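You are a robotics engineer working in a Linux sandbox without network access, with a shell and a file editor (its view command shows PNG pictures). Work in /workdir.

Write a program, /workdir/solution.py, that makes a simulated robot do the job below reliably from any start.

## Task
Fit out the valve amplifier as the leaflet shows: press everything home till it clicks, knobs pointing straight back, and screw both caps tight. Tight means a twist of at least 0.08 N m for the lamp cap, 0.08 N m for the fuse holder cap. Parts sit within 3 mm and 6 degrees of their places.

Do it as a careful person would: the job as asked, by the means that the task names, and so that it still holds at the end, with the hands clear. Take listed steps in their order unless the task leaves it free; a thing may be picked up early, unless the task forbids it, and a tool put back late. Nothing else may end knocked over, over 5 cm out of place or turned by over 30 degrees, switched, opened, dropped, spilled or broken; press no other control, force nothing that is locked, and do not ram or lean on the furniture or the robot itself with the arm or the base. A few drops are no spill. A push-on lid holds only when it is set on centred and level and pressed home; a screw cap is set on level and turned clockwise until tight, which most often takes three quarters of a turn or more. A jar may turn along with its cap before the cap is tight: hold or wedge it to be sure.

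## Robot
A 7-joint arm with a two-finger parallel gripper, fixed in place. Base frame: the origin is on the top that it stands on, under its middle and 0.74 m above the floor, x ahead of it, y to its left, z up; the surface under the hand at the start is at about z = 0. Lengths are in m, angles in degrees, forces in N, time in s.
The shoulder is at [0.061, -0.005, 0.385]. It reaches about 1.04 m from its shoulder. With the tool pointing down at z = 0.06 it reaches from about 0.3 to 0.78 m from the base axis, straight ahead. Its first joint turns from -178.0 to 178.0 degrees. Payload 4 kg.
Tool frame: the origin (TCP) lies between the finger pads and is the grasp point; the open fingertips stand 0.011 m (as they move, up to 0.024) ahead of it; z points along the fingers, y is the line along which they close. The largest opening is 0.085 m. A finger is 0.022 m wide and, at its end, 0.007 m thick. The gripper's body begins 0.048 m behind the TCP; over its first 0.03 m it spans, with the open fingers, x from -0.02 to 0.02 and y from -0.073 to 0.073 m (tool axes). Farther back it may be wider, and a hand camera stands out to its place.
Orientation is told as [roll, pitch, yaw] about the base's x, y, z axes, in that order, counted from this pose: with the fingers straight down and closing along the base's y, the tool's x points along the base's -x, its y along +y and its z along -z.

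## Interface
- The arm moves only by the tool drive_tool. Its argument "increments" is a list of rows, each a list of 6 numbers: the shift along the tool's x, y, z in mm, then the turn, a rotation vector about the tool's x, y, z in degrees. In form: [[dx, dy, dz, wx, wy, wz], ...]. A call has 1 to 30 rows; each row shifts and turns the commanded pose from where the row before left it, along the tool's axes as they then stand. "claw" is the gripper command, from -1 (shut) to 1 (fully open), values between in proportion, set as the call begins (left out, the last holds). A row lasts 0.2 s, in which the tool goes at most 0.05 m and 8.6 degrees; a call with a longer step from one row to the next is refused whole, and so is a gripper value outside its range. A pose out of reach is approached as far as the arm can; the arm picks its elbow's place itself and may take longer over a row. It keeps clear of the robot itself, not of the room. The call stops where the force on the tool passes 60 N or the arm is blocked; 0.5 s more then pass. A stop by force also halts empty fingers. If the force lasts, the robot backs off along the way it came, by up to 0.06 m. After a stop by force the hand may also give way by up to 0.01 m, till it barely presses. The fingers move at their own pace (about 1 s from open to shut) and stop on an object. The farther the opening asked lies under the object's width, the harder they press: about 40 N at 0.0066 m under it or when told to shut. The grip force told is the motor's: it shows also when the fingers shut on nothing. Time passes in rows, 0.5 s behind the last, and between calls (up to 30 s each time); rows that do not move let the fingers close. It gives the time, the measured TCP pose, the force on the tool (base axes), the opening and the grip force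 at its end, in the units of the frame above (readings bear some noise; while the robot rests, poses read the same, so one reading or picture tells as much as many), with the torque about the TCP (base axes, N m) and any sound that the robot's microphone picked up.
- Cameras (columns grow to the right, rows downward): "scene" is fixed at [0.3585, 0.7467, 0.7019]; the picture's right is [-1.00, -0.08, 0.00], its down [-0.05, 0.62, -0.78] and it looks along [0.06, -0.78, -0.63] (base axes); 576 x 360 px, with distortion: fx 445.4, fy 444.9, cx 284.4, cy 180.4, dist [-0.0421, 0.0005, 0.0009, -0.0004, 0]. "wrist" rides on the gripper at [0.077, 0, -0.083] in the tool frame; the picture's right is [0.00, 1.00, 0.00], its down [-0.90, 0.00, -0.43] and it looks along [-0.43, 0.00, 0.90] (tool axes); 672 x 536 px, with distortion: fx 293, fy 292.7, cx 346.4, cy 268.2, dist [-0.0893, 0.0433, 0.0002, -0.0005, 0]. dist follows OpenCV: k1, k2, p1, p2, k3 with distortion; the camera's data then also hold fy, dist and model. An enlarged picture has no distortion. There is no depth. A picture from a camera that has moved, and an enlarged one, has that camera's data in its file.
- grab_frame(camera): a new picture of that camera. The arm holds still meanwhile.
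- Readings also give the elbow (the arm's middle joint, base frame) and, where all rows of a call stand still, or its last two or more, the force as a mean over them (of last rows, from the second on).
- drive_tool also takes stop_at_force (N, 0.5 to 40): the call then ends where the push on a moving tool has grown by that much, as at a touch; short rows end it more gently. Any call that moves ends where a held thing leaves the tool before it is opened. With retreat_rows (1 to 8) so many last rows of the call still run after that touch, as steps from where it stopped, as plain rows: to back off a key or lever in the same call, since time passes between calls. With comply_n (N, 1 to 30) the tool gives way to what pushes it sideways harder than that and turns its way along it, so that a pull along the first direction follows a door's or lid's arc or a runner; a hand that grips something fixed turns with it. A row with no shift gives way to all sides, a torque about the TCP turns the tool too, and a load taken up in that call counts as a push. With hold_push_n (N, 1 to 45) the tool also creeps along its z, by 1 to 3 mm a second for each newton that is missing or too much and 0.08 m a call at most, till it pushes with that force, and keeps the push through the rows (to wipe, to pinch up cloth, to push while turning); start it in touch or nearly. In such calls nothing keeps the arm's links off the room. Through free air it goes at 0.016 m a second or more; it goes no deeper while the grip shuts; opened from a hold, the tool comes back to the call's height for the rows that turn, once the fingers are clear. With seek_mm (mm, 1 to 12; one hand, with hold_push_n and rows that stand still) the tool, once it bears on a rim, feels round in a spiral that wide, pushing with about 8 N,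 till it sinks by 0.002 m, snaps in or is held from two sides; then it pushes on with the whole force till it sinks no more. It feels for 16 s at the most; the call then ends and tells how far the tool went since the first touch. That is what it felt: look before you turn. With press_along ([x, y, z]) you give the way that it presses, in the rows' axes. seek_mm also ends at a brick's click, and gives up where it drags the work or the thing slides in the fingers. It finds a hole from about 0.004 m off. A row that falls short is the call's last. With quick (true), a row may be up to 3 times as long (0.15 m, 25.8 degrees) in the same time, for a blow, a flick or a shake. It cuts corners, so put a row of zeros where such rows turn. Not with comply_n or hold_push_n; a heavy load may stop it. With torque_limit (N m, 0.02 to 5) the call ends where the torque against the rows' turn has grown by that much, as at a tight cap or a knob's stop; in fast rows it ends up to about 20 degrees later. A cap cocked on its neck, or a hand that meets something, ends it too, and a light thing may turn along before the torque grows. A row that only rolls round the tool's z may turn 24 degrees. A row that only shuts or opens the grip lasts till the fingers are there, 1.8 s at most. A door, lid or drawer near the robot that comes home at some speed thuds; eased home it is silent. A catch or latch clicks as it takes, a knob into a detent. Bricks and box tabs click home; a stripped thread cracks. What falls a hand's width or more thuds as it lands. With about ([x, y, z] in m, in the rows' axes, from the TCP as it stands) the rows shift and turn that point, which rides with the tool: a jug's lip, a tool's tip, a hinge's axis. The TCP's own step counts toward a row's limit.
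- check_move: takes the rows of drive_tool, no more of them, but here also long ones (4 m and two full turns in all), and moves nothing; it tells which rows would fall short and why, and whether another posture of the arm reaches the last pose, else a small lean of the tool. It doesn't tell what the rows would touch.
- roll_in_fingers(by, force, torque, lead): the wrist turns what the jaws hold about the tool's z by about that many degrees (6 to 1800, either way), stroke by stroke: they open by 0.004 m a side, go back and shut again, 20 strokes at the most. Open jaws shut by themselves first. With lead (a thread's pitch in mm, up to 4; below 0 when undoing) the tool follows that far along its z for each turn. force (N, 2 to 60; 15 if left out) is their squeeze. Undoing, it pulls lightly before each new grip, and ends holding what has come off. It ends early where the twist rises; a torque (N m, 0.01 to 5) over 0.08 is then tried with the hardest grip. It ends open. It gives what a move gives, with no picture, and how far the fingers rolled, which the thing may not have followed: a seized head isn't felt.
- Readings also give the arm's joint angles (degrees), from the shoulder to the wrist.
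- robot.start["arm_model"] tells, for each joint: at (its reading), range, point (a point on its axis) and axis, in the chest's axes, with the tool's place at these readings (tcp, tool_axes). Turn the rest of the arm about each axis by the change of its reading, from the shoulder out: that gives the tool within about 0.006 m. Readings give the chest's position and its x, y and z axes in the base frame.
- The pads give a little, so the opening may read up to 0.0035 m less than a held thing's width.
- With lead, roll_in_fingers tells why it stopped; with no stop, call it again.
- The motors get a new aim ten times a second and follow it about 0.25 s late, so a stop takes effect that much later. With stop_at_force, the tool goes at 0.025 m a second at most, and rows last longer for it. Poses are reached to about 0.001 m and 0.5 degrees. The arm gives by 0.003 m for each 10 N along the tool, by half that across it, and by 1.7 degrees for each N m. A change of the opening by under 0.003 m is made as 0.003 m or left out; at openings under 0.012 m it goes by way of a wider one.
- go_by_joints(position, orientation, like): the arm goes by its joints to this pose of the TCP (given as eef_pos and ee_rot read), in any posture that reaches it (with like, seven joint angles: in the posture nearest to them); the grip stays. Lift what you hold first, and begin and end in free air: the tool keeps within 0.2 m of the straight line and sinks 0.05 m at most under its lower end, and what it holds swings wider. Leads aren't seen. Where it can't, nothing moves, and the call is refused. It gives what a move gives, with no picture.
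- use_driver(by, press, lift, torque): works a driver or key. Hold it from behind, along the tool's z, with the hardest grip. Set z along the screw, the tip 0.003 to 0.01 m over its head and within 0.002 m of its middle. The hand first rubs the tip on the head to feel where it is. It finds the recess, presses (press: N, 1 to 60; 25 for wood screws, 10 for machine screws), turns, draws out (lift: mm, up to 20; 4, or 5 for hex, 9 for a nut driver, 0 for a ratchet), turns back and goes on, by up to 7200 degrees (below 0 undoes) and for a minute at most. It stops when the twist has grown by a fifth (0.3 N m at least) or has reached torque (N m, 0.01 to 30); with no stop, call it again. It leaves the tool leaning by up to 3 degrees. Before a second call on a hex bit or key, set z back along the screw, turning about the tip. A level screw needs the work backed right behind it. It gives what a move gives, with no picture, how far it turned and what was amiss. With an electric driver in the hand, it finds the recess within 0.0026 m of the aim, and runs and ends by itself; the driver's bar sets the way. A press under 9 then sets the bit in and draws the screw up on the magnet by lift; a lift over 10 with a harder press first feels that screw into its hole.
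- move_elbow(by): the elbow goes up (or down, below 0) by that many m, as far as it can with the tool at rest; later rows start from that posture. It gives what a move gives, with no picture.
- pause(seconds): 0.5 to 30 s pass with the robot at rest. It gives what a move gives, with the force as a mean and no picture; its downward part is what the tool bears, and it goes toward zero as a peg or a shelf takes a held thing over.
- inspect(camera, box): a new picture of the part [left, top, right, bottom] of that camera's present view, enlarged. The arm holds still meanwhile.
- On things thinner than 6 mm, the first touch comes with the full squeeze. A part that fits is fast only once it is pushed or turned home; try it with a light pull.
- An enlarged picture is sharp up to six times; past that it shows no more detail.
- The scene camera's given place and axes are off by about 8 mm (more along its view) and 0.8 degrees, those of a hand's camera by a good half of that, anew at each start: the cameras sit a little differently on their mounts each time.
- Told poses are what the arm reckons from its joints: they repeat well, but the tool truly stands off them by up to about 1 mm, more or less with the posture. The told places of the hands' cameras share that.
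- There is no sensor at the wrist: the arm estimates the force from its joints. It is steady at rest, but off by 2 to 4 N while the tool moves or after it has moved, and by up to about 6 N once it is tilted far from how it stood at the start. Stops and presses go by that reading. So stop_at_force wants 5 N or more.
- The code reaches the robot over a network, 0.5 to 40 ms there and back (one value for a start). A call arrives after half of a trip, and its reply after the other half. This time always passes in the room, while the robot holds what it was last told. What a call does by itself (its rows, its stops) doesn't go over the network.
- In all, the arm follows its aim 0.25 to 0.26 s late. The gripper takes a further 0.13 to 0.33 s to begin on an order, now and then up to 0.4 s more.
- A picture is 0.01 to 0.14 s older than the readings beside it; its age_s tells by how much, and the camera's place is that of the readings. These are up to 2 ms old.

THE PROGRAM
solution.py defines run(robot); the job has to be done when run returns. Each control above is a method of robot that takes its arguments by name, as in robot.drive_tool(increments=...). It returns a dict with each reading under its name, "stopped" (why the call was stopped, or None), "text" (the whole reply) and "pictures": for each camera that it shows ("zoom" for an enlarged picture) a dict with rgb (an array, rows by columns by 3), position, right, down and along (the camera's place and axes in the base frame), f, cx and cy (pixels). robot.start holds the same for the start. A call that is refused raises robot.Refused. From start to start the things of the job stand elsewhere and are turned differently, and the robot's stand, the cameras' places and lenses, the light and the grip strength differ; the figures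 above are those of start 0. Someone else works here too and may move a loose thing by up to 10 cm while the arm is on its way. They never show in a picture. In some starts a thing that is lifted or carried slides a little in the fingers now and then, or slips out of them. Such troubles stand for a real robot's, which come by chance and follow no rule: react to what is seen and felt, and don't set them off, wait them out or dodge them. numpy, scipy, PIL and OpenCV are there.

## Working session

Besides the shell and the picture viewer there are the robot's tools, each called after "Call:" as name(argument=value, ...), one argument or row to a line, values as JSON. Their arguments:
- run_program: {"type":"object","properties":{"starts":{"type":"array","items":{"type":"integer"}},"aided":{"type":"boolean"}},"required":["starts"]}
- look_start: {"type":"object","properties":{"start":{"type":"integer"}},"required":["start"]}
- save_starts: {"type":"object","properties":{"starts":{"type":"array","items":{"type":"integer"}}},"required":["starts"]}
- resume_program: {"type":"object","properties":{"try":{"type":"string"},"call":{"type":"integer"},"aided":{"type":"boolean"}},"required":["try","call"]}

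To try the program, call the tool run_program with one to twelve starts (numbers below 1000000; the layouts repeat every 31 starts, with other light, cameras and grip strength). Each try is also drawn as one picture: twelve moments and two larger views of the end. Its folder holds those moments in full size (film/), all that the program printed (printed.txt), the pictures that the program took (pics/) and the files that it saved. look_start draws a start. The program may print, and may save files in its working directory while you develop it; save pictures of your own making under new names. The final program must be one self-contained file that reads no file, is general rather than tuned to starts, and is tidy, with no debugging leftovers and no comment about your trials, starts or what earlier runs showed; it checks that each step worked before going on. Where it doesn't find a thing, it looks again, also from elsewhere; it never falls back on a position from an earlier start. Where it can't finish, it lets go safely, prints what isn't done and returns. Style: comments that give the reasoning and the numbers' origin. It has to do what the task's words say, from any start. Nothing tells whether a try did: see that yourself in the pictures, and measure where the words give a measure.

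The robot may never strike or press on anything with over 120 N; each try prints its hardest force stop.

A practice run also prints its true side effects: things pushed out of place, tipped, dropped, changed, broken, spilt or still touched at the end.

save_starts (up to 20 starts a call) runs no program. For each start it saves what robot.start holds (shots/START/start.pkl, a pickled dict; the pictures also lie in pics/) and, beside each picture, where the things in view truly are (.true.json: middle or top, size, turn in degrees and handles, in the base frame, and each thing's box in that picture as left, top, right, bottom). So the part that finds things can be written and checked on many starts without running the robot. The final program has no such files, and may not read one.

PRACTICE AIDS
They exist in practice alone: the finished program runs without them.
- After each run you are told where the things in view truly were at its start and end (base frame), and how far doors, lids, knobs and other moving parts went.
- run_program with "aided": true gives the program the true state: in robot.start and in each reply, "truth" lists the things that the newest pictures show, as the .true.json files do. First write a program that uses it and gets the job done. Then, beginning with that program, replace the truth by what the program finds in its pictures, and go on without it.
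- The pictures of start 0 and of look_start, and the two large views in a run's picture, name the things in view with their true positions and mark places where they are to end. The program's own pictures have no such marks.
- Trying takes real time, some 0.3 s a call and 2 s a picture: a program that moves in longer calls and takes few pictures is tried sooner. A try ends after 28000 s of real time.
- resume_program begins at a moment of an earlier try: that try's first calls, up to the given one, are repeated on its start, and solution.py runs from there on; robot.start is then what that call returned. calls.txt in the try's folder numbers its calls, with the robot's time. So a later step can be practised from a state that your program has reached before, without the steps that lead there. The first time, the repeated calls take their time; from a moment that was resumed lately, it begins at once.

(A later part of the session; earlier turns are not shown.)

```bash
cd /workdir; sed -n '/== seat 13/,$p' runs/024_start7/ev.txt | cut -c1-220
```

```text
601 t955 == seat 13 shield
601 t955 PLAN shield (383 -203 19) LY19/102 c2.4 a45 h32 tilt57 -> seat cpu1
606 t968  glance shield 12/7 d (-3.4 2.3 0.0) a1.1 z26.2  T(-4.6 18.5 3.6)/92 FAIL
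620 t998  glance3 shield 19/9 d (-2.7 0.6 -0.8) a5.7 z26.2  T(-4.6 18.5 3.6)/92 FAIL
620 t998 TROUBLE the shield is not where it should be
638 t1020 study (383.4 -203.5) missing {'shield': 1}
649 t1044 examine shield (387 -221 14) LY22/92 77/87 ok T(-0.5 0.5 -1.4)/92
649 t1044 PLAN shield (387 -221 14) LY22/92 c2.2 a37 h40 tilt55 -> seat cpu1
653 t1052  glance shield 78/90 d (-0.3 -0.1 -0.0) a0.1 z15.8  T(-0.8 0.3 -1.4)/92 
656 t1056  sound dz0.0 tool0.1
657 t1057  grip w28.9/29.0 f47 off (0.5 -0.1 0.1)
663 t1072  held 93/41 d (-0.6 -0.5 0.2) a0.4  TAKEN T(-1.2 0.2 -0.8)/0
664 t1072  refit s0.44 (0.1 -0.2 -0.0) 0.05
670 t1082  inserted foot (0.4 -0.1 53.2) clicks 0
673 t1085  glance shield 91/13 d (0.2 -0.9 -1.2) a0.1 z52.3  T(-1.2 -0.2 -1.7)/0 
685 t1103  top press True
685 t1103 == seat 14 shield
685 t1103 PLAN shield (371 -122 21) LY-171/89 c4.2 a22 h24 tilt68 -> seat cpu1
686 t1105  NOCROSS (359.3 -139.0 73.7) tilt68 [ -84.   84.    0.  137.  -98.   68. -152.] [ 55.  34.  -4. 108.   4.  39. 119.]
686 t1105  NOCROSS (359.3 -139.0 73.7) tilt68 [ -90.   85.   -5.  136.  -98.   61. -151.] [ 55.  34.  -4. 108.   4.  39. 119.]
693 t1128  glance shield 79/89 d (0.1 0.4 -0.1) a0.1 z20.5  T(-0.1 1.7 -1.1)/89 
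696 t1132  sound dz0.0 tool0.9
697 t1133  grip w28.9/29.0 f47 off (0.9 -0.9 0.3)
698 t1134  NOCROSS (296.8 308.3 167.2) tilt22 [ 35.  39.  -5. 105. -19.  50. -40.] [ -87.   89.   -3.  135. -100.   64. -148.]
698 t1134  NOCROSS (296.8 308.3 167.2) tilt22 [ 39.  39.   0. 106. -22.  51. -36.] [ -87.   89.   -3.  135. -100.   64. -148.]
700 t1138  NOCROSS (296.8 308.3 167.2) tilt22 [ 39.  39.   0. 106. -22.  51. -36.] [-117.   87.  -39.  145. -122.   22. -130.]
700 t1138 TROUBLE the arm did not arrive
701 t1138  held 81/93 d (0.1 0.4 -0.7) a0.7  TAKEN T(-0.6 1.7 -1.6)/90
701 t1138  NOCROSS (283.7 296.6 167.2) tilt23 [ 46.  28.  11. 136. -85.  23. -45.] [-117.   87.  -39.  145. -122.   22. -130.]
701 t1138  NOCROSS (283.7 296.6 167.2) tilt23 [ 46.  28.  11. 136. -85.  23. -45.] [-117.   87.  -39.  145. -122.   22. -130.]
703 t1141  NOCROSS (283.7 296.6 167.2) tilt23 [ 46.  28.  11. 136. -85.  23. -45.] [-121.   90.  -44.  145. -135.   17. -118.]
703 t1141 TROUBLE the arm did not arrive
704 t1141  held 80/95 d (0.2 0.8 -0.1) a0.1  TAKEN T(-0.3 1.7 -1.4)/90
704 t1141  NOCROSS (462.8 -218.3 70.5) tilt23 [-29.  61.   0.  77.  -0.  64.  -1.] [-121.   90.  -44.  145. -135.   17. -118.]
704 t1141  NOCROSS (462.8 -218.3 70.5) tilt23 [-29.  61.   0.  77.  -0.  64.  -1.] [-121.   90.  -44.  145. -135.   17. -118.]
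706 t1144  NOCROSS (462.8 -218.3 70.5) tilt23 [-29.  61.   0.  77.  -0.  64.  -1.] [-121.   90.  -45.  145. -138.   16. -115.]
706 t1144 TROUBLE the arm did not arrive
707 t1144  held 81/95 d (0.1 -0.3 0.2) a0.0  TAKEN T(-0.4 1.6 -1.4)/90
707 t1144  NOCROSS (464.3 -154.4 70.5) tilt23 [-20.  58.   0.  84.   2.  60.   3.] [-121.   90.  -45.  145. -138.   16. -115.]
707 t1144  NOCROSS (464.3 -154.4 70.5) tilt23 [-20.  58.   0.  84.   2.  60.   3.] [-121.   90.  -45.  145. -138.   16. -115.]
709 t1147  NOCROSS (464.3 -154.4 70.5) tilt23 [-20.  58.   0.  84.   2.  60.   3.] [-121.   90.  -46.  145. -139.   16. -116.]
709 t1147 TROUBLE the arm did not arrive
710 t1147  held 80/94 d (-0.2 -0.0 0.0) a0.0  TAKEN T(0.2 1.7 -1.7)/90
710 t1147  NOCROSS (494.3 -64.5 70.3) tilt23 [-10.  59.   0.  82.  -2.  61.  -4.] [-121.   90.  -46.  145. -139.   16. -116.]
710 t1147  NOCROSS (494.3 -64.5 70.3) tilt23 [-10.  59.   0.  82.  -2.  61.  -4.] [-121.   90.  -46.  145. -139.   16. -116.]
712 t1150  NOCROSS (494.3 -64.5 70.3) tilt23 [-10.  59.   0.  82.  -2.  61.  -4.] [-122.   90.  -47.  145. -141.   14. -114.]
712 t1150 TROUBLE the arm did not arrive
713 t1150  held 79/95 d (0.1 0.1 0.1) a0.1  TAKEN T(-0.5 1.8 -1.7)/90
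713 t1150  NOCROSS (460.0 -161.0 70.5) tilt22 [-27.  58.   0.  86.  -8.  58. -13.] [-122.   90.  -47.  145. -141.   14. -114.]
713 t1150  NOCROSS (460.0 -161.0 70.5) tilt22 [-27.  58.   0.  86.  -8.  58. -13.] [-122.   90.  -47.  145. -141.   14. -114.]
715 t1154  NOCROSS (460.0 -161.0 70.5) tilt22 [-27.  58.   0.  86.  -8.  58. -13.] [-126.   94.  -53.  145. -175.   10.  -82.]
715 t1154 TROUBLE the arm did not arrive
716 t1154  held 80/95 d (-0.2 -0.3 -0.3) a0.1  TAKEN T(-0.3 1.7 -2.0)/90
716 t1154  NOCROSS (465.2 -210.4 70.2) tilt23 [-19.  60.   5.  81.   5.  61.  19.] [-126.   94.  -53.  145. -175.   10.  -82.]
716 t1154  NOCROSS (465.2 -210.4 70.2) tilt23 [-22.  60.   0.  81.   9.  61.  15.] [-126.   94.  -53.  145. -175.   10.  -82.]
718 t1157  NOCROSS (465.2 -210.4 70.2) tilt23 [-22.  60.   0.  81.   9.  61.  15.] [-126.   92.  -55.  145. -175.    9.  -83.]
718 t1157 TROUBLE the arm did not arrive
719 t1157  held 86/96 d (0.0 0.1 0.2) a0.1  TAKEN T(-0.2 1.4 -1.9)/91
719 t1157  NOCROSS (457.1 -223.3 70.3) tilt23 [-36.  59.   0.  81. -10.  61. -18.] [-126.   92.  -55.  145. -175.    9.  -83.]
719 t1157  NOCROSS (457.1 -223.3 70.3) tilt23 [-36.  59.   0.  81. -10.  61. -18.] [-126.   92.  -55.  145. -175.    9.  -83.]
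721 t1160  NOCROSS (457.1 -223.3 70.3) tilt23 [-36.  59.   0.  81. -10.  61. -18.] [-126.   91.  -56.  145. -176.    8.  -84.]
721 t1160 TROUBLE the arm did not arrive
722 t1160  held 86/96 d (-0.2 0.1 0.1) a0.1  TAKEN T(0.1 2.4 -2.0)/91
722 t1160  NOCROSS (490.3 -71.0 70.1) tilt23 [-17.  57.   0.  87. -12.  57. -20.] [-126.   91.  -56.  145. -176.    8.  -84.]
722 t1160  NOCROSS (490.3 -71.0 70.1) tilt23 [-17.  57.   0.  87. -12.  57. -20.] [-126.   91.  -56.  145. -176.    8.  -84.]
724 t1163  NOCROSS (490.3 -71.0 70.1) tilt23 [-17.  57.   0.  87. -12.  57. -20.] [-126.   89.  -58.  145. -176.    6.  -86.]
724 t1163 TROUBLE the arm did not arrive
725 t1163  held 89/96 d (0.2 -0.1 -0.2) a0.1  TAKEN T(0.1 2.2 -2.2)/91
725 t1163  NOCROSS (464.8 -146.3 70.2) tilt23 [-10.  57.   5.  88.   8.  55.  22.] [-126.   89.  -58.  145. -176.    6.  -86.]
725 t1163  NOCROSS (464.8 -146.3 70.2) tilt23 [-13.  57.   0.  88.  13.  56.  18.] [-126.   89.  -58.  145. -176.    6.  -86.]
727 t1166  NOCROSS (464.8 -146.3 70.2) tilt23 [-13.  57.   0.  88.  13.  56.  18.] [-126.   88.  -59.  145. -176.    6.  -88.]
727 t1166 TROUBLE the arm did not arrive
728 t1166  held 92/96 d (0.2 0.4 -0.1) a0.1  TAKEN T(-0.5 1.8 -1.9)/91
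728 t1166  NOCROSS (453.4 -165.0 70.5) tilt23 [-33.  55.   0.  93. -19.  50. -27.] [-126.   88.  -59.  145. -176.    6.  -88.]
728 t1166  NOCROSS (453.4 -165.0 70.5) tilt23 [-33.  55.   0.  93. -19.  50. -27.] [-126.   88.  -59.  145. -176.    6.  -88.]
730 t1170  NOCROSS (453.4 -165.0 70.5) tilt23 [-33.  55.   0.  93. -19.  50. -27.] [-126.   85.  -62.  145. -176.    4.  -92.]
730 t1170 TROUBLE the arm did not arrive
731 t1170  held 92/96 d (-0.1 -0.1 -0.1) a0.1  TAKEN T(-0.3 1.8 -2.5)/91
731 t1170  NOCROSS (463.6 -202.8 70.5) tilt23 [-13.  56.   5.  90.  16.  51.  34.] [-126.   85.  -62.  145. -176.    4.  -92.]
731 t1170  NOCROSS (463.6 -202.8 70.5) tilt23 [-16.  56.   0.  90.  21.  52.  30.] [-126.   85.  -62.  145. -176.    4.  -92.]
733 t1173  NOCROSS (463.6 -202.8 70.5) tilt23 [-16.  56.   0.  90.  21.  52.  30.] [-127.   81.  -67.  145. -176.    1.  -95.]
733 t1173 GAVE UP gave up on the shield
733 t1173  NOCROSS (449.5 -225.4 70.5) tilt23 [-42.  56.   0.  91. -22.  51. -33.] [-127.   81.  -67.  145. -176.    1.  -95.]
733 t1173  NOCROSS (449.5 -225.4 70.5) tilt23 [-45.  56.  -5.  91. -17.  50. -37.] [-127.   81.  -67.  145. -176.    1.  -95.]
735 t1176  NOCROSS (449.5 -225.4 70.5) tilt23 [-45.  56.  -5.  91. -17.  50. -37.] [-134.   68.  -93.  142. -170.  -11. -127.]
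741 t1195  glance shield 86/90 d (-0.2 -1.6 -1.1) a2.1 z19.5  T(0.1 1.9 -2.1)/89 
```

```bash
cd /workdir; cat src/65_grips.py
```

```text
# --------------------------------------------------------------------------------------
# Choosing how to hold a part
# --------------------------------------------------------------------------------------

SPINS = np.arange(0, 360, 15.0)  # of the hand about a part's axis
PAD_HALF, PAD_DEPTH = 11, 28     # mm of a finger's pad that are used
LEAST_MARGIN = 2 * MM            # between a part and each open finger
LEAST_GAP = 0.8 * MM             # between the hand and anything else


@dataclass
class Grips:
    """Ways to hold a kind of part: the tool's pose in the part's frame before any spin about its
    axis, the width held, and a cost that is 0 for a perfectly firm and sure grip."""
    pose: Pose
    width: np.ndarray
    cost: np.ndarray

    def __getitem__(self, index):
        return Grips(self.pose[index], self.width[index], self.cost[index])

    def tools(self, pose):
        """Tool poses (grip, spin) on a part at this pose."""
        return (pose @ Pose(rot=about(UP, SPINS)))[None] @ self.pose[:, None]

    @property
    def tilt(self):
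        return angle_between(self.pose.axis, -UP)


@functools.cache
def side_grips(kind):
    """Grips across the part's width. The hand tilts about the line along which the fingers close:
    at 0 it comes over the part's top, at 90 from the side."""
    step = np.clip(kind.radius / 3.5, 1.2, 4)
    tilts = np.r_[0, np.outer((1, -1), [8, 15, 22, 30, 37, 45, 52, 60, 68, *range(75, 180, 15)]).ravel()]
    tilt, out, up = grid(tilts, step * np.arange(-6, 7),
                         np.arange(0, kind.length + 8, max(step, kind.length / 16)))
    rot, tip = POINTING_DOWN @ about(Y, tilt), np.stack([out, 0 * out, up], -1)
    # How far each point of the part's axis lies inside the pad's outline.
    heights = np.arange(0.25, kind.length, 0.5)
    across, _, ahead = np.moveaxis((np.outer(heights, UP) - tip[:, None]) @ rot, -1, 0)
    inset = np.minimum(PAD_HALF - np.abs(across), -ahead)
    radii = kind.radius_at(heights)
    half = np.sqrt(np.maximum(radii ** 2 - np.minimum(inset + 0.7, 0) ** 2, 0)).max(1)
    touching = (inset > 0.8) & (-ahead < PAD_DEPTH) & (radii > half[:, None] - 0.45)
    contact, deepest = 0.5 * touching.sum(1), np.where(touching, inset, 0).max(1)
    off_middle = np.abs((touching @ heights) / np.maximum(touching.sum(1), 1) / kind.length - 0.55)
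    cost = (2.5 * np.maximum(0, 1 - contact / min(1.3 * kind.radius + 3, 16)) ** 2
            + 2 * np.maximum(0, 1 - deepest / min(kind.radius, 7)) ** 2 + 1.5 * off_middle)
    width = np.round(2 * half) * MM
    grips = Grips(Pose(tip * MM, rot) @ Pose(-np.outer(tip_reach(width), UP)), width, cost)
    grips = grips[(contact >= 2.5) & (half > kind.radius - 2.3)]  # never by the pins
    # The part's far end must not meet the knuckles.
    return grips[hand_gaps(kind.solids(Pose()), grips.pose, grips.width + 5 * MM, MM) > 0]


@functools.cache
def end_grips(kind):
    """Grips from end to end, for a part that lies too close to other things to be taken by its sides.
    The fingers may stand off its middle and skewed to it, as long as both ends stay on the pads."""
    aside, skew, spin, depth = grid((0, -2, 2, -4, 4, -6, 6), (0, -7, 7, -13, 13), (0, SPINS[1] / 2), (0.35, 0.6))
    off = np.abs(aside) + kind.length / 2 * np.abs(np.sin(np.radians(skew)))
    width = np.full(len(aside), kind.length * MM)
    pose = (Pose([0, 0, kind.length / 2 * MM], about(UP, spin) @ about(X, 90.0) @ about(UP, skew))
            @ Pose(np.stack([aside * MM, 0 * aside, depth * kind.radius * MM - tip_reach(width)], -1)))
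    cost = 30 / kind.radius - 1 + off / 6 - depth  # a slim part's round end slips off its pad
    return Grips(pose, width, cost)[(off < PAD_HALF - 2) & (width < FULLY_OPEN - 3 * MM)]


def saddles(part):
    """Tool poses at which the tips of the half-open fingers rest astride a lying part, and their
    opening. Leaning sideways by more than a little would roll the part out from under them."""
    kind = part.kind
    width = round(1.2 * kind.radius) * MM
    share, pitch, roll, flip = grid((0.35, 0.5, 0.65), (0, -15, 15), (0, -7, 7), (0, 180))
    over = (np.sqrt(kind.radius ** 2 - (width / 2 / MM) ** 2) + PAD_HALF * np.abs(np.sin(np.radians(pitch)))) * MM
    crest = Pose(part.pose.place(np.outer(share, UP) * kind.length * MM),
                 about(UP, bearing(part.pose.axis) + flip) @ about(X, roll))
    return crest @ Pose(np.outer(over, UP), POINTING_DOWN @ about(Y, pitch)) @ Pose(-UP * tip_reach(width)), width


def hand_gaps(solids, tools, widths, enough, hopeless=0.0):
    gaps = np.zeros(len(tools))
    for width in np.unique(widths.round(3)):
        use = widths.round(3) == width
        gaps[use] = clearance(solids, tools[use], hand_balls(min(width, FULLY_OPEN)), enough, hopeless)
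    return gaps


def tilt_cost(tilt):
    """A hand that comes from above presses best and leaves the part straightest."""
    return (tilt / 40) ** 2


def askew(tools):
    """How far from level the line is along which the fingers close."""
    return np.abs(angle_between(tools.rot[..., 1], UP) - 90)


@dataclass
class Goal:
    """Where to let go of a part."""
    pose: Pose
    cost: float = 0.0
    seat: Seat = None  # the hole or shaft that it goes into or onto, if any

    @property
    def keyed(self):
        """Whether the part's turn about its own axis matters."""
        return self.seat is not None and self.seat.kind is KNOB


@dataclass
class Transfer:
    part: Part
    grip: Pose  # the tool in the part's frame
    width: float
    goals: list
    cost: float
    drag: np.ndarray = None  # the shift, if the part is dragged instead of lifted


class Planner:
    def __init__(self, bench):
        self.bench = bench
        self.failed = []  # tool poses at which a grasp went wrong

    def rate(self, tools, widths, *without, margin=LEAST_MARGIN):
        """The cost of having the hand at these poses (any array shape), open and shut."""
        bench, shape = self.bench, tools.pos.shape[:-1]
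        tools, widths = stacked([tools]), np.broadcast_to(widths, shape).ravel()
        cost = np.where(tools.axis[:, 2] < -0.3, 0.0, np.inf)  # at most 72 degrees from upright
        solids = bench.solids(*without)
        slabs = [s for s in solids if isinstance(s, Box) and s.top < tools.pos[:, 2].min() - 5 * MM]
        others = [s for s in solids if s not in slabs]

        def add(costs):
            use = np.flatnonzero(np.isfinite(cost))
            if len(use):
                cost[use] += costs(tools[use], widths[use])

        def nearness(solids, opened, ample, weight, least=LEAST_GAP):
            def costs(tools, widths):
                gaps = hand_gaps(solids, tools, widths + opened, ample, least)
                return np.where(gaps < least, np.inf, weight * np.minimum(1 - gaps / ample, 3) ** 2)
            return costs

        add(nearness(slabs, 0, 3 * MM, 1))
        add(nearness(others, 2 * margin, 7 * MM, 3))
        for over in (0, 0.045):  # the hand comes from above
            add(lambda tools, _: posture(tools.shifted(UP * over))[1] / 2)
        add(nearness(others, 0, 2 * MM, 0))
        # Clutter is known only roughly, and cloth gives way, so nearing it merely costs.
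        add(nearness(bench.clutter, 2 * margin, 6 * MM, 1, least=-np.inf))
        for pose in self.failed:
            alike = (norm(tools.pos - pose.pos) < 12 * MM) & (dot(tools.rot, pose.rot).sum(-1) > 2.85)
            cost += 3 * alike
        return cost.reshape(shape)

    def placings(self, grips, goal, *without):
        """Tool poses (grip, spin) that bring a part to a goal, and their costs."""
        tools = grips.tools(goal.pose)
        return tools, (self.rate(tools, grips.width[:, None], *without) + goal.cost
                       + tilt_cost(angle_between(tools.axis, -UP)) + (askew(tools) / 10) ** 2)

    def transfer(self, part, goals, grips, limit, ignoring=None):
        """The cheapest way to take a part to one of the goals, or None if all cost over the limit."""
        if not goals or not self.liftable(part, ignoring):
            return None
        floor = grips.cost + min(goal.cost for goal in goals)
        if all(Part(part.kind, goal.pose).upright for goal in goals):
            floor = floor + tilt_cost(grips.tilt)
        best, order, size = None, np.argsort(floor), 400 if part.lying else 60
        for first in range(0, len(order), size):
            if floor[order[first]] > limit - 0.8:
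                break
            batch, least = grips[order[first:first + size]], floor[order[first:first + size]]
            picks = batch.tools(part.pose)
            pick, sound = np.full(picks.pos.shape[:2], np.inf), askew(picks) < 36
            if sound.any():
                pick[sound] = self.rate(picks[sound], (batch.width[:, None] + 0 * SPINS)[sound], part, ignoring)
            pick += (askew(picks) / 20) ** 2 + tilt_cost(1.5 * np.maximum(angle_between(picks.axis, -UP) - 40, 0))
            for goal in goals:
                use = np.flatnonzero(pick.min(1) + least < limit)
                use = use[np.argsort((pick.min(1) + least)[use])[:60]]
                if len(use):
                    place = self.placings(batch[use], goal, part, ignoring)[1]
                    total = (pick[use] + batch.cost[use, None]
                             + (place if goal.keyed else place.min(1, keepdims=True)))
                    grip, spin = np.unravel_index(total.argmin(), total.shape)
                    if total[grip, spin] < limit:
                        limit = total[grip, spin]
                        best = Transfer(part, part.pose.inverse() @ picks[use[grip], spin],
                                        batch.width[use[grip]], goals, limit)
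        return best

    def liftable(self, part, ignoring):
        """Whether no other part lies over this one."""
        others = [solid for other in self.bench.parts if other not in (part, ignoring) and other.lying
                  for solid in other.kind.solids(other.pose)]
        gaps = clearance(others, part.pose.shifted(np.outer(np.arange(0, 30, 4) * MM, UP)), part.kind.balls)
        return gaps.min() > min(gaps[0], 0) - 1.5 * MM

    def placing(self, load, width, goals):
        """The best of the goals for the part in the hand, and the tool's pose there."""
        grip = Grips(load.pose.inverse()[None], np.array([width]), np.zeros(1))
        options = []
        # Fingers that reach deeper than planned touch down first, and the part drops the rest.
        raised = [Goal(goal.pose.shifted(UP * 2.5 * MM), goal.cost + 2) for goal in goals if not goal.seat]
        for goal in goals + raised:
            tools, cost = self.placings(grip, goal)
            spin = 0 if goal.keyed else cost[0].argmin()
            options.append((cost[0, spin], goal, tools[0, spin]))
        cost, goal, tool = min(options, key=lambda option: option[0], default=(np.inf, None, None))
        if not np.isfinite(cost):
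            raise Trouble(f"the {load.kind.name} cannot be put there as it is held")
        return goal, tool

    def seat_goals(self, seat):
        """A part that drops into its hole by itself may be let go once a fifth of it is in."""
        heights = [seat.snug if seat.kind in CAPS else seat.home]
        if seat.kind in SLIM:
            heights += list(np.arange(seat.home + 2, seat.mouth - seat.kind.length / 5, 2))
        return [Goal(self.bench.place(seat, z), 0.1 * (z - heights[0]), seat) for z in heights]

    def standing_goals(self, part):
        """Places to stand a part on. The more slender it is, the better a hole in its store is."""
        kind, bench = part.kind, self.bench
        holes = [seat for seat in STORES if seat.kind is kind and seat.mouth > seat.home
                 and seat.fixture in bench.poses and bench.vacant(seat)]
        return ([goal for seat in holes[:2] for goal in self.seat_goals(seat)[::2]]
                + [Goal(Pose(point), kind.length / kind.radii[0] / 5) for point in self.free_places(part)])

    def lying_goals(self, part):
        """Places to lay a part on, turned so that it is easy to take and stand up afterwards."""
        poses = [self.bench.lay_down(part.kind, point, yaw)
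                 for point in self.free_places(part) for yaw in range(0, 360, 30)]
        slanting = Pose([0, 0, 0.6 * part.kind.length * MM], POINTING_DOWN @ about(Y, np.array([45.0, -45.0])))
        grips = Grips(slanting @ Pose([0, 0, -0.033]), np.full(2, 2 * part.kind.radius * MM), np.zeros(2))
        goals = []
        for pose in poses:
            tools = grips.tools(pose)
            cost = self.rate(tools[askew(tools) < 5], grips.width[0], part).min()
            goals.append(Goal(pose, min(cost, 10)))
        return sorted(goals, key=lambda goal: goal.cost)[:5]

    def free_places(self, part, count=3):
        """Open, level places within easy reach, the nearest to the part first."""
        bench = self.bench
        points = np.array([(*np.multiply(square, SQUARE), bench.level) for square in bench.bare]).reshape(-1, 3)
        room = distance_to(bench.solids(part)[1:] + bench.clutter, points + UP * 6 * MM)
        reach = norm((points - SHOULDER)[:, :2])
        # Keep a hand's breadth from where no bench was seen: that may be its edge.
        inland = (norm(points[:, None] - points) < 2.2 * SQUARE).sum(1) >= 11
        cost = norm(points - part.middle) + 4 * np.maximum(0, 0.07 - room) + 2 * np.abs(reach - 0.42)
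        cost[(room < 0.035) | ~inland] = np.inf
        places = []
        while len(places) < count and np.isfinite(cost).any():
            places.append(points[cost.argmin()])
            cost[norm(points - places[-1]) < 0.05] = np.inf
        return places

    def next_transfer(self, seat):
        """The next move toward filling a seat: straight there if the hand can, else by way of
        a place where the part is easier to take, else clearing away what is in the way.
        A move by way of another place is charged for the further moves that it needs."""
        parts = sorted(self.bench.loose(seat.kind), key=lambda part: not part.upright)
        best, limit = None, 20.0
        for part in parts:
            if part.upright or seat.kind is not KNOB:  # else its pointer cannot be seen
                best = self.transfer(part, self.seat_goals(seat), side_grips(part.kind), limit) or best
                limit = best.cost if best else limit
        for part in parts:
            if limit > 4 and (detour := self.detour(part, limit)):
                best, limit = detour, detour.cost
        return best

    def detour(self, part, limit, ignoring=None):
        best = None
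        for goals, grips, charge in ((self.standing_goals, side_grips, 2.5), (self.lying_goals, side_grips, 4),
                                     (self.lying_goals, end_grips, 4)):
            if limit > charge + 1 and (part.lying or grips is side_grips):
                found = self.transfer(part, goals(part), grips(part.kind), limit - charge, ignoring)
                if found:
                    found.cost += charge
                    best, limit = found, found.cost
        return self.drag(part, limit, ignoring) or best

    def drag(self, part, limit, ignoring, charge=9.5, ample=20 * MM):
        """The cheapest way to drag a lying part out of a tight place, or None."""
        bench, bottom = self.bench, part.middle[2] - part.kind.radius * MM
        if not part.lying or limit < charge + 1 or not self.liftable(part, ignoring):
            return None
        walls = [solid for solid in bench.solids(part, ignoring) + bench.clutter
                 if not isinstance(solid, Box) or solid.top > bottom + 2 * MM]
        shifts = heading(np.arange(0, 360, 10))[:, None] * np.arange(0, 0.13, 0.005)[:, None]
        room = clearance(walls, part.pose.shifted(shifts.reshape(-1, 3)), part.kind.balls, ample)
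        room = room.reshape(shifts.shape[:2])
        # It must not be pressed against anything or go over an edge, and has to gain room.
        level = np.abs(bench.ground(part.middle + shifts) - bottom) < 3 * MM
        passable = np.minimum.accumulate(level & (room > min(room[0, 0], 0) - MM), 1)
        sideways = norm(np.cross(unit(shifts), part.pose.axis))
        costs = np.where(passable & (room > room[0, 0] + 8 * MM),
                         charge + 10 * norm(shifts) + 4 * (1 - room / ample) ** 2 + 2 * sideways ** 2, np.inf)
        tools, width = saddles(part)
        best = None
        for k in np.argsort(costs, None)[:15]:
            shift = shifts.reshape(-1, 3)[k]
            if costs.flat[k] < limit:
                way = tools[None].shifted(np.linspace(0, 1, 6)[:, None, None] * shift)
                total = (costs.flat[k] + self.rate(way, width, part, ignoring, margin=0).max(0)
                         + tilt_cost(2 * angle_between(tools.axis, -UP)) + askew(tools) / 7)
                if total.min() < limit:
                    limit = total.min()
                    best = Transfer(part, part.pose.inverse() @ tools[total.argmin()], width, [], limit, shift)
        return best

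    def clearing_transfer(self, kind):
        """A move that takes away a neighbour which keeps the hand from a part of this kind."""
        loose = [part for part in self.bench.parts if not part.seat]
        for part in self.bench.loose(kind):
            for other in sorted(loose, key=lambda other: norm(other.middle - part.middle))[1:4]:
                if norm(other.middle - part.middle) < 0.1 and self.detour(part, 17, other):
                    if transfer := self.detour(other, 20):
                        return transfer
        return None

    def stroke(self, part, wanted):
        """The best grip for turning a seated part clockwise by up to `wanted` degrees at a time:
        the tool's pose at the stroke's start, the width held and the stroke's angle."""
        grips = side_grips(part.kind)
        grips = grips[(grips.tilt < 40) & (grips.cost < grips.cost.min() + 0.7)]
        grips = grips[np.argsort(grips.cost + tilt_cost(grips.tilt) / 4)[:250]]
        tools = grips.tools(part.pose)
        cost = self.rate(tools, grips.width[:, None], part) + (grips.cost + tilt_cost(grips.tilt))[:, None]
        q = posture(tools)[0]
        smooth = np.abs(q - np.roll(q, 1, 1)).max(-1) < 45  # no change of posture to the next spin
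        worst, options = cost, []
        for steps in range(1, int(wanted / SPINS[1]) + 1):
            worst = np.maximum(worst, np.roll(cost, steps, 1))
            worst[~np.roll(smooth, steps - 1, 1)] = np.inf
            grip, spin = np.unravel_index(worst.argmin(), worst.shape)
            sweep = steps * SPINS[1]
            options.append((worst[grip, spin] + 4 * wanted / sweep, tools[grip, spin], grips.width[grip], sweep))
        cost, *best = min(options, key=lambda option: option[0])
        if not np.isfinite(cost):
            raise Trouble(f"the hand cannot turn the {part.kind.name}")
        return best
```

```bash
cd /workdir; awk '$1>=686 && $1<=706' runs/024_start7/log.txt | cut -c1-260; awk '$1>=733' runs/024_start7/log.txt | cut -c1-260 | head -20; echo; sed -n '/== seat 13/,/== seat 16/p' runs/024_start3/ev.txt | cut -c1-200
```

```text
686 drive incre=1 claw=-0.04 t 1104.7 [283.5, 365.2, 182.0] [0, 0, 0] F [-0.3, 2.0, -1.2] Tz -0.16 w 40.7 0 q [55, 34, -4, 108, 4, 39, 119]  
687 drive incre=9 t 1108.2 [282.8, 365.2, 361.0] [0, 0, 0] F [1.4, 1.5, -1.1] Tz -0.15 w 40.7 0 q [54, 19, -6, 92, 2, 69, 120]  
688 go_by  t 1114.9 [422.6, -169.2, 360.3] [0, 0, 155] F [0.4, 1.1, 0.3] Tz -0.05 w 40.7 0 q [-24, 15, 1, 98, -1, 67, 1]  
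689 drive incre=30 t 1121.4 [386.4, -87.7, 176.2] [66, 11, -44] F [-0.7, 1.4, 0.8] Tz -0.15 w 40.7 0 q [-50, 59, 20, 126, -71, 82, -93]  
690 drive incre=15 t 1124.9 [359.5, -141.4, 103.5] [-34, 63, 157] F [1.1, 1.1, 0.1] Tz -0.21 w 40.7 0 q [-66, 82, 20, 140, -96, 92, -157]  
691 go_by  t 1127.1 [359.4, -139.6, 104.2] [-35, 63, 156] F [1.3, 0.7, -0.6] Tz -0.27 w 40.7 0 q [-88, 80, -4, 140, -98, 63, -153]  
692 drive incre=2 t 1128.0 [359.9, -140.0, 73.7] [-35, 63, 157] F [1.2, 0.9, 1.1] Tz -0.18 w 40.7 0 q [-88, 84, -3, 136, -98, 63, -152]  
693 inspect
694 drive incre=6 stop_=7.0 t 1129.9 [358.4, -131.8, 45.6] [-34, 63, 158] F [1.3, 1.3, 0.5] Tz -0.19 w 40.7 0 q [-87, 89, -3, 134, -100, 64, -148]  
695 drive incre=2 stop_=7.0 t 1130.8 [357.9, -129.6, 38.3] [-35, 63, 157] F [1.7, 1.4, 0.4] Tz -0.34 w 40.7 0 q [-87, 91, -3, 133, -99, 64, -148]  
696 drive incre=2 stop_=7.0 t 1131.7 [358.7, -127.7, 34.7] [-35, 63, 157] F [2.3, 0.3, 0.5] Tz -0.16 w 40.7 0 q [-87, 91, -3, 133, -100, 64, -148]  
697 drive incre=1 claw=-0.62 t 1133.0 [358.6, -127.7, 34.8] [-35, 63, 157] F [1.9, 0.4, 0.9] Tz -0.16 w 28.9 47 q [-87, 91, -3, 133, -100, 64, -148]  
698 drive incre=5 t 1134.5 [358.6, -128.3, 53.9] [-35, 63, 157] F [2.5, -0.5, 0.8] Tz -0.11 w 28.9 47 q [-87, 89, -3, 135, -100, 64, -148]  
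699 drive incre=16 t 1138.2 [359.1, -128.2, 145.1] [-35, 63, 157] F [1.0, 0.3, -1.8] Tz -0.2 w 28.9 46 q [-117, 87, -39, 145, -122, 22, -130]  
700 go_by_joints REFUSED it found no way there; nothing moved
701 inspect
702 drive incre=11 t 1140.7 [359.3, -128.9, 148.3] [-35, 63, 157] F [0.7, 0.9, -0.6] Tz -0.31 w 28.9 47 q [-121, 90, -44, 145, -135, 17, -118]  
703 go_by_joints REFUSED it found no way there; nothing moved
704 inspect
705 drive incre=11 t 1143.7 [359.1, -128.7, 150.2] [-35, 63, 157] F [1.4, 1.6, -1.1] Tz -0.44 w 28.9 47 q [-121, 90, -45, 145, -138, 16, -115]  
706 go_by_joints REFUSED it found no way there; nothing moved
733 go_by_joints REFUSED it found no way there; nothing moved
734 drive incre=6 t 1176.5 [361.1, -143.3, 360.5] [-34, 65, 161] F [1.0, -0.5, -0.9] Tz -0.22 w 28.9 47 q [-134, 68, -93, 142, -170, -11, -127]  
735 go_by_joints REFUSED it found no way there; nothing moved
736 drive incre=30 stop_=7.0 t 1183.6 [359.8, -143.4, 211.5] [-34, 65, 161] F [1.0, 1.2, 1.7] Tz -0.16 w 28.9 47 q [-126, 85, -61, 144, -145, 2, -119]  
737 drive incre=30 stop_=7.0 t 1190.1 [358.5, -144.4, 62.6] [-34, 65, 161] F [1.7, 0.3, 1.4] Tz -0.11 w 28.9 46 q [-129, 105, -45, 130, -133, -2, -108]  
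738 drive incre=13 stop_=7.0 t 1192.2 [358.8, -143.5, 34.5] [-34, 65, 161] F [1.9, 0.8, 2.1] Tz -0.31 w 28.9 47 q [-131, 110, -44, 127, -129, -5, -108]  stopped in row 8: the force on the tool changed by as much as was aske
739 drive incre=1 claw=-0.04 t 1193.4 [357.9, -144.1, 34.6] [-34, 65, 161] F [2.0, 1.4, 1.2] Tz -0.32 w 41.0 0 q [-131, 110, -44, 127, -129, -5, -108]  
740 drive incre=5 t 1194.9 [360.9, -153.5, 74.6] [-34, 65, 161] F [1.3, 0.9, -0.3] Tz -0.29 w 41.0 0 q [-129, 104, -47, 131, -132, -3, -111]  
741 inspect
742 drive incre=9 t 1197.3 [361.3, -153.8, 250.4] [-34, 65, 162] F [1.0, 1.9, 0.7] Tz -0.41 w 41.0 0 q [-128, 80, -70, 143, -146, -3, -127]  

711 t1093 == seat 13 shield
711 t1093 PLAN shield (349 0 38) up0 c0.2 a0 h24 tilt0 -> seat cpu0
715 t1098  glance shield 81/63 d (-0.3 -0.4 -0.1) a0.1 z7.3  T(1.0 -0.4 -0.7)/0 
719 t1104  grip w27.6/29.0 f37 off (0.4 0.2 -0.0)
723 t1111  held 81/37 d (-0.4 -0.3 -1.0) a0.1  TAKEN T(0.6 -0.4 -1.3)/0
724 t1111  refit s0.71 (0.6 0.4 0.0) 0.08
730 t1121  inserted foot (-0.6 -0.5 51.1) clicks 1
732 t1124 == seat 14 shield
732 t1124 PLAN shield (355 -66 38) up0 c0.2 a0 h24 tilt0 -> seat cpu0
736 t1130  glance shield 23/31 d (4.1 2.3 -0.0) a0.1 z7.8  T(18.5 -9.9 16.8)/90 FAIL
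746 t1144  glance3 shield 17/32 d (2.0 -1.1 -0.0) a5.2 z7.8  T(18.5 -9.9 16.8)/90 FAIL
746 t1144 TROUBLE the shield is not where it should be
763 t1161 study (355.5 -66.9) missing {'shield': 1}
774 t1186 examine shield (337 -57 21) LY118/90 77/86 ok T(0.9 -0.4 -0.4)/90
774 t1186 PLAN shield (358 -113 21) LY-95/90 c2.2 a45 h28 tilt45 -> seat cpu0
779 t1198  glance shield 67/85 d (0.3 0.5 -0.1) a0.1 z21.3  T(1.3 0.4 -0.6)/90 
782 t1202  sound dz0.0 tool-0.1
783 t1203  grip w27.6/29.0 f37 off (-0.3 0.0 -0.0)
787 t1211  held 74/89 d (-1.1 0.4 0.5) a0.2  TAKEN T(-0.3 -0.2 -0.3)/0
788 t1211  refit s0.58 (-0.5 0.7 0.0) 0.19
794 t1221  inserted foot (-0.4 0.1 52.4) clicks 1
796 t1224 == seat 15 shield
796 t1224 PLAN shield (337 -57 21) LY118/90 c2.9 a37 h32 tilt53 -> seat cpu0
797 t1225  NOCROSS (328.4 -39.7 75.8) tilt53 [ 40.  71. -11. 141.  93.  60. 142.] [ 36.  55.   4.  90. -38.  74. -26.]
797 t1225  NOCROSS (328.4 -39.7 75.8) tilt53 [ 45.  70.  -5. 141.  94.  54. 141.] [ 36.  55.   4.  90. -38.  74. -26.]
799 t1232  NOCROSS (328.4 -39.7 75.8) tilt53 [ 45.  70.  -5. 141.  94.  54. 141.] [-8. 15.  1. 98. -0. 68.  0.]
799 t1232 TROUBLE the arm did not arrive
800 t1234 PLAN shield (337 -57 21) LY118/90 c3.8 a30 h12 tilt60 -> seat cpu0
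806 t1249  glance shield 66/83 d (-1.5 4.6 -0.0) a0.9 z21.6  T(0.8 -0.5 -0.5)/90 
806 t1249 TROUBLE the shield has shifted
808 t1252 PLAN shield (336 -52 21) LY117/90 c4.5 a37 h12 tilt53 -> seat cpu0
809 t1254  NOCROSS (336.8 -52.5 75.8) tilt53 [ 41.  70.  -5. 141.  96.  55. 142.] [ 45.  59.  -6. 144.  82.  60. 152.]
809 t1254  NOCROSS (336.8 -52.5 75.8) tilt53 [ 41.  70.  -5. 141.  96.  55. 142.] [ 45.  59.  -6. 144.  82.  60. 152.]
811 t1268  NOCROSS (336.8 -52.5 75.8) tilt53 [ 41.  70.  -5. 141.  96.  55. 142.] [-12.  15.  -2.  98.   1.  67.  -0.]
811 t1268 TROUBLE the arm did not arrive
812 t1270 PLAN shield (336 -52 21) LY117/90 c4.2 a90 h32 tilt0 -> lay cpu1
817 t1282  glance shield 71/78 d (0.1 -0.0 -0.1) a0.2 z21.5  T(0.8 -0.6 -0.6)/90 
820 t1286  sound dz0.0 tool0.4
821 t1288  grip w28.3/29.0 f37 off (0.2 -0.0 -0.4)
826 t1300  held 77/70 d (-0.0 -0.2 -0.7) a0.2  TAKEN T(0.8 -0.2 -1.5)/90
831 t1306  glance shield 69/88 d (-0.1 0.3 -0.0) a0.1 z12.7  T(0.3 0.5 -1.3)/90 
831 t1306 PLAN shield (449 -119 12) LY-60/90 c2.4 a45 h44 tilt45 -> seat cpu0
835 t1310  glance shield 74/7 d (-0.8 2.1 0.2) a0.2 z12.7  T(0.3 0.5 -1.3)/90 FAIL
845 t1326  glance3 shield 71/81 d (0.1 -0.4 1.2) a0.1 z13.9  T(0.5 0.2 -0.1)/90 
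851 t1339  sound dz0.0 tool0.4
852 t1341  grip w28.1/29.0 f36 off (-0.2 0.5 -0.2)
858 t1354  held 58/81 d (0.0 -0.0 -0.4) a0.8  TAKEN T(0.8 -0.1 -1.7)/1
859 t1354  refit s0.79 (-0.1 -0.7 0.0) -0.23
865 t1364  inserted foot (0.4 0.6 52.5) clicks 0
868 t1367  glance shield 88/99 d (1.4 -1.4 -1.0) a1.8 z52.2  T(0.9 -0.6 -1.8)/0 
880 t1386  top press True
880 t1386 == seat 16 power valve
```

```bash
cd /workdir; sed -n '/== seat 7/,/== seat 8/p' runs/024_start12/ev.txt | cut -c1-200; grep -n "PLAN\|examine\|TROUBLE\|HEARD\|STOP" runs/024_start12/ev.txt | cut -c1-160; ls runs/024_start12 | head -30
```

```text
269 t400 == seat 7 bulb
269 t400 PLAN bulb (188 -255 12) LY-68/87 c9.1 a52 h16 tilt45 -> seat cpu2
275 t415  glance bulb 91/88 d (0.1 0.1 -0.0) a0.5 z11.7   
283 t424  sound dz-2.2 tool5.0
286 t428 TROUBLE the fingers did not get hold of the bulb
304 t444  glance4 bulb 25/59 d (-2.0 3.2 0.1) a1.9 z9.5   FAIL
304 t444 study (188.3 -255.1) missing {'bulb': 1}
317 t472 examine bulb (185 -251 11) LY-49/72 58/78 ok 
317 t472 PLAN bulb (185 -251 11) LY-49/72 c12.3 a68 h-0 tilt28 -> lay cpu3
322 t487  glance bulb 75/86 d (1.1 0.5 0.0) a3.5 z7.8   
328 t494  sound dz-1.4 tool-2.5
329 t496  grip w10.3/9.0 f41 off (-0.1 1.5 2.2)
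333 t501  held 50/2 d (-0.1 3.2 0.4) a0.2   
338 t507  glance bulb 97/72 d (-0.5 4.8 -0.2) a1.1 z4.5   
338 t507 PLAN bulb (89 -355 5) LY-89/86 c5.9 a45 h14 tilt41 -> seat cpu3
342 t513  glance bulb 95/58 d (0.1 0.0 0.1) a0.2 z4.5   
350 t522  sound dz-0.6 tool-2.2
351 t524  grip w10.3/10.0 f40 off (1.7 0.2 1.3)
357 t536  held 96/58 d (-0.2 0.3 0.3) a0.9  TAKEN 
358 t536  refit s0.75 (0.2 0.3 0.0) -0.02
362 t540  held 99/53 d (0.1 -0.3 -1.8) a1.4  TAKEN 
362 t540  inserted foot (0.3 -0.5 57.5) clicks 0
365 t542  glance bulb 99/62 d (-0.3 0.1 -0.2) a1.3 z52.7   
376 t561  top press True
376 t561 == seat 8 fuse cap
6:66 t100 examine shield (362 -90 21) LY-116/90 82/92 ok T(-1.1 1.3 -0.4)/90
7:78 t124 examine shield (510 -288 13) LY67/90 75/73 ok T(-0.8 1.2 -0.9)/90
8:91 t156 examine preamp valve (187 439 9) LY68/89 72/88 ok T(-1.3 0.9 -0.2)/90
9:102 t173 examine preamp valve (155 477 9) LY-170/89 75/77 ok T(-1.1 1.2 -0.5)/90
10:113 t198 examine bulb (188 -255 12) LY-68/87 88/76 ok 
12:113 t198 PLAN knob (297 -158 16) up0 c1.2 a8 h10 tilt8 -> seat cpu0
21:136 t230 PLAN knob (254 -170 16) up0 c1.3 a8 h10 tilt8 -> seat cpu0
30:158 t259 PLAN knob (254 -232 16) up0 c1.2 a15 h10 tilt15 -> seat cpu0
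39:180 t289 PLAN knob (297 -220 16) up0 c1.5 a15 h10 tilt15 -> seat cpu0
48:202 t316 PLAN knob (254 -108 16) up0 c1.4 a15 h10 tilt15 -> seat cpu0
53:219 t340 STOP stopped in row 2: it sank and bears again, or is held from two sides; the commanded pose is now the measured o
58:227 t347 PLAN knob (297 -96 16) up0 c1.7 a22 h10 tilt22 -> seat cpu0
67:250 t372 PLAN fuse (207 -194 23) up2 c1.9 a30 h28 tilt28 -> seat cpu7
76:269 t400 PLAN bulb (188 -255 12) LY-68/87 c9.1 a52 h16 tilt45 -> seat cpu2
79:286 t428 TROUBLE the fingers did not get hold of the bulb
82:317 t472 examine bulb (185 -251 11) LY-49/72 58/78 ok 
83:317 t472 PLAN bulb (185 -251 11) LY-49/72 c12.3 a68 h-0 tilt28 -> lay cpu3
89:338 t507 PLAN bulb (89 -355 5) LY-89/86 c5.9 a45 h14 tilt41 -> seat cpu3
100:376 t561 PLAN fuse cap (209 -141 17) up1 c1.3 a22 h6 tilt22 -> seat cpu0
111:510 t808 PLAN lamp cap (209 -93 22) up1 c0.7 a22 h10 tilt22 -> seat cpu0
122:633 t1004 PLAN preamp valve (237 412 39) up1 c0.2 a0 h24 tilt1 -> seat cpu0
129:653 t1031 PLAN preamp valve (155 477 9) LY-170/89 c3.8 a45 h31 tilt44 -> seat cpu1
137:675 t1064 PLAN preamp valve (187 439 9) LY68/89 c7.2 a90 h14 tilt15 -> lay cpu2
143:695 t1095 PLAN preamp valve (115 418 10) LY119/89 c3.1 a37 h31 tilt52 -> seat cpu0
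151:716 t1127 PLAN shield (347 -163 38) up0 c0.2 a0 h24 tilt0 -> seat cpu0
158:737 t1159 PLAN shield (363 -90 21) LY-116/90 c2.2 a37 h28 tilt53 -> seat cpu0
160:741 t1166 TROUBLE the shield has shifted
161:743 t1170 PLAN shield (359 -88 21) LY-116/90 c2.2 a37 h28 tilt53 -> seat cpu0
167:760 t1197 STOP stopped in row 2: it sank and bears again, or is held from two sides; the commanded pose is now the measured o
172:778 t1224 PLAN shield (510 -288 13) LY67/90 c4.2 a90 h36 tilt0 -> lay cpu1
178:798 t1264 PLAN shield (28 -417 12) LY-150/90 c2.2 a37 h32 tilt53 -> seat cpu0
184:818 t1307 STOP stopped in row 2: it sank and bears again, or is held from two sides; the commanded pose is now the measured o
187:823 t1314 PLAN power valve (299 472 49) up0 c0.2 a8 h40 tilt8 -> seat cpu0
194:844 t1343 PLAN power valve (299 532 49) up0 c0.3 a15 h41 tilt15 -> seat cpu0
201:864 t1370 PLAN rectifier (299 412 53) up0 c0.2 a15 h40 tilt15 -> seat cpu0
calls.txt
end.pkl
ev.txt
film
film.png
log.txt
p0269.pkl
p0317.pkl
p0675.pkl
pics
printed.txt
s0113.pkl
s0317.pkl
solution.py
t0286.pkl
t0741.pkl
```

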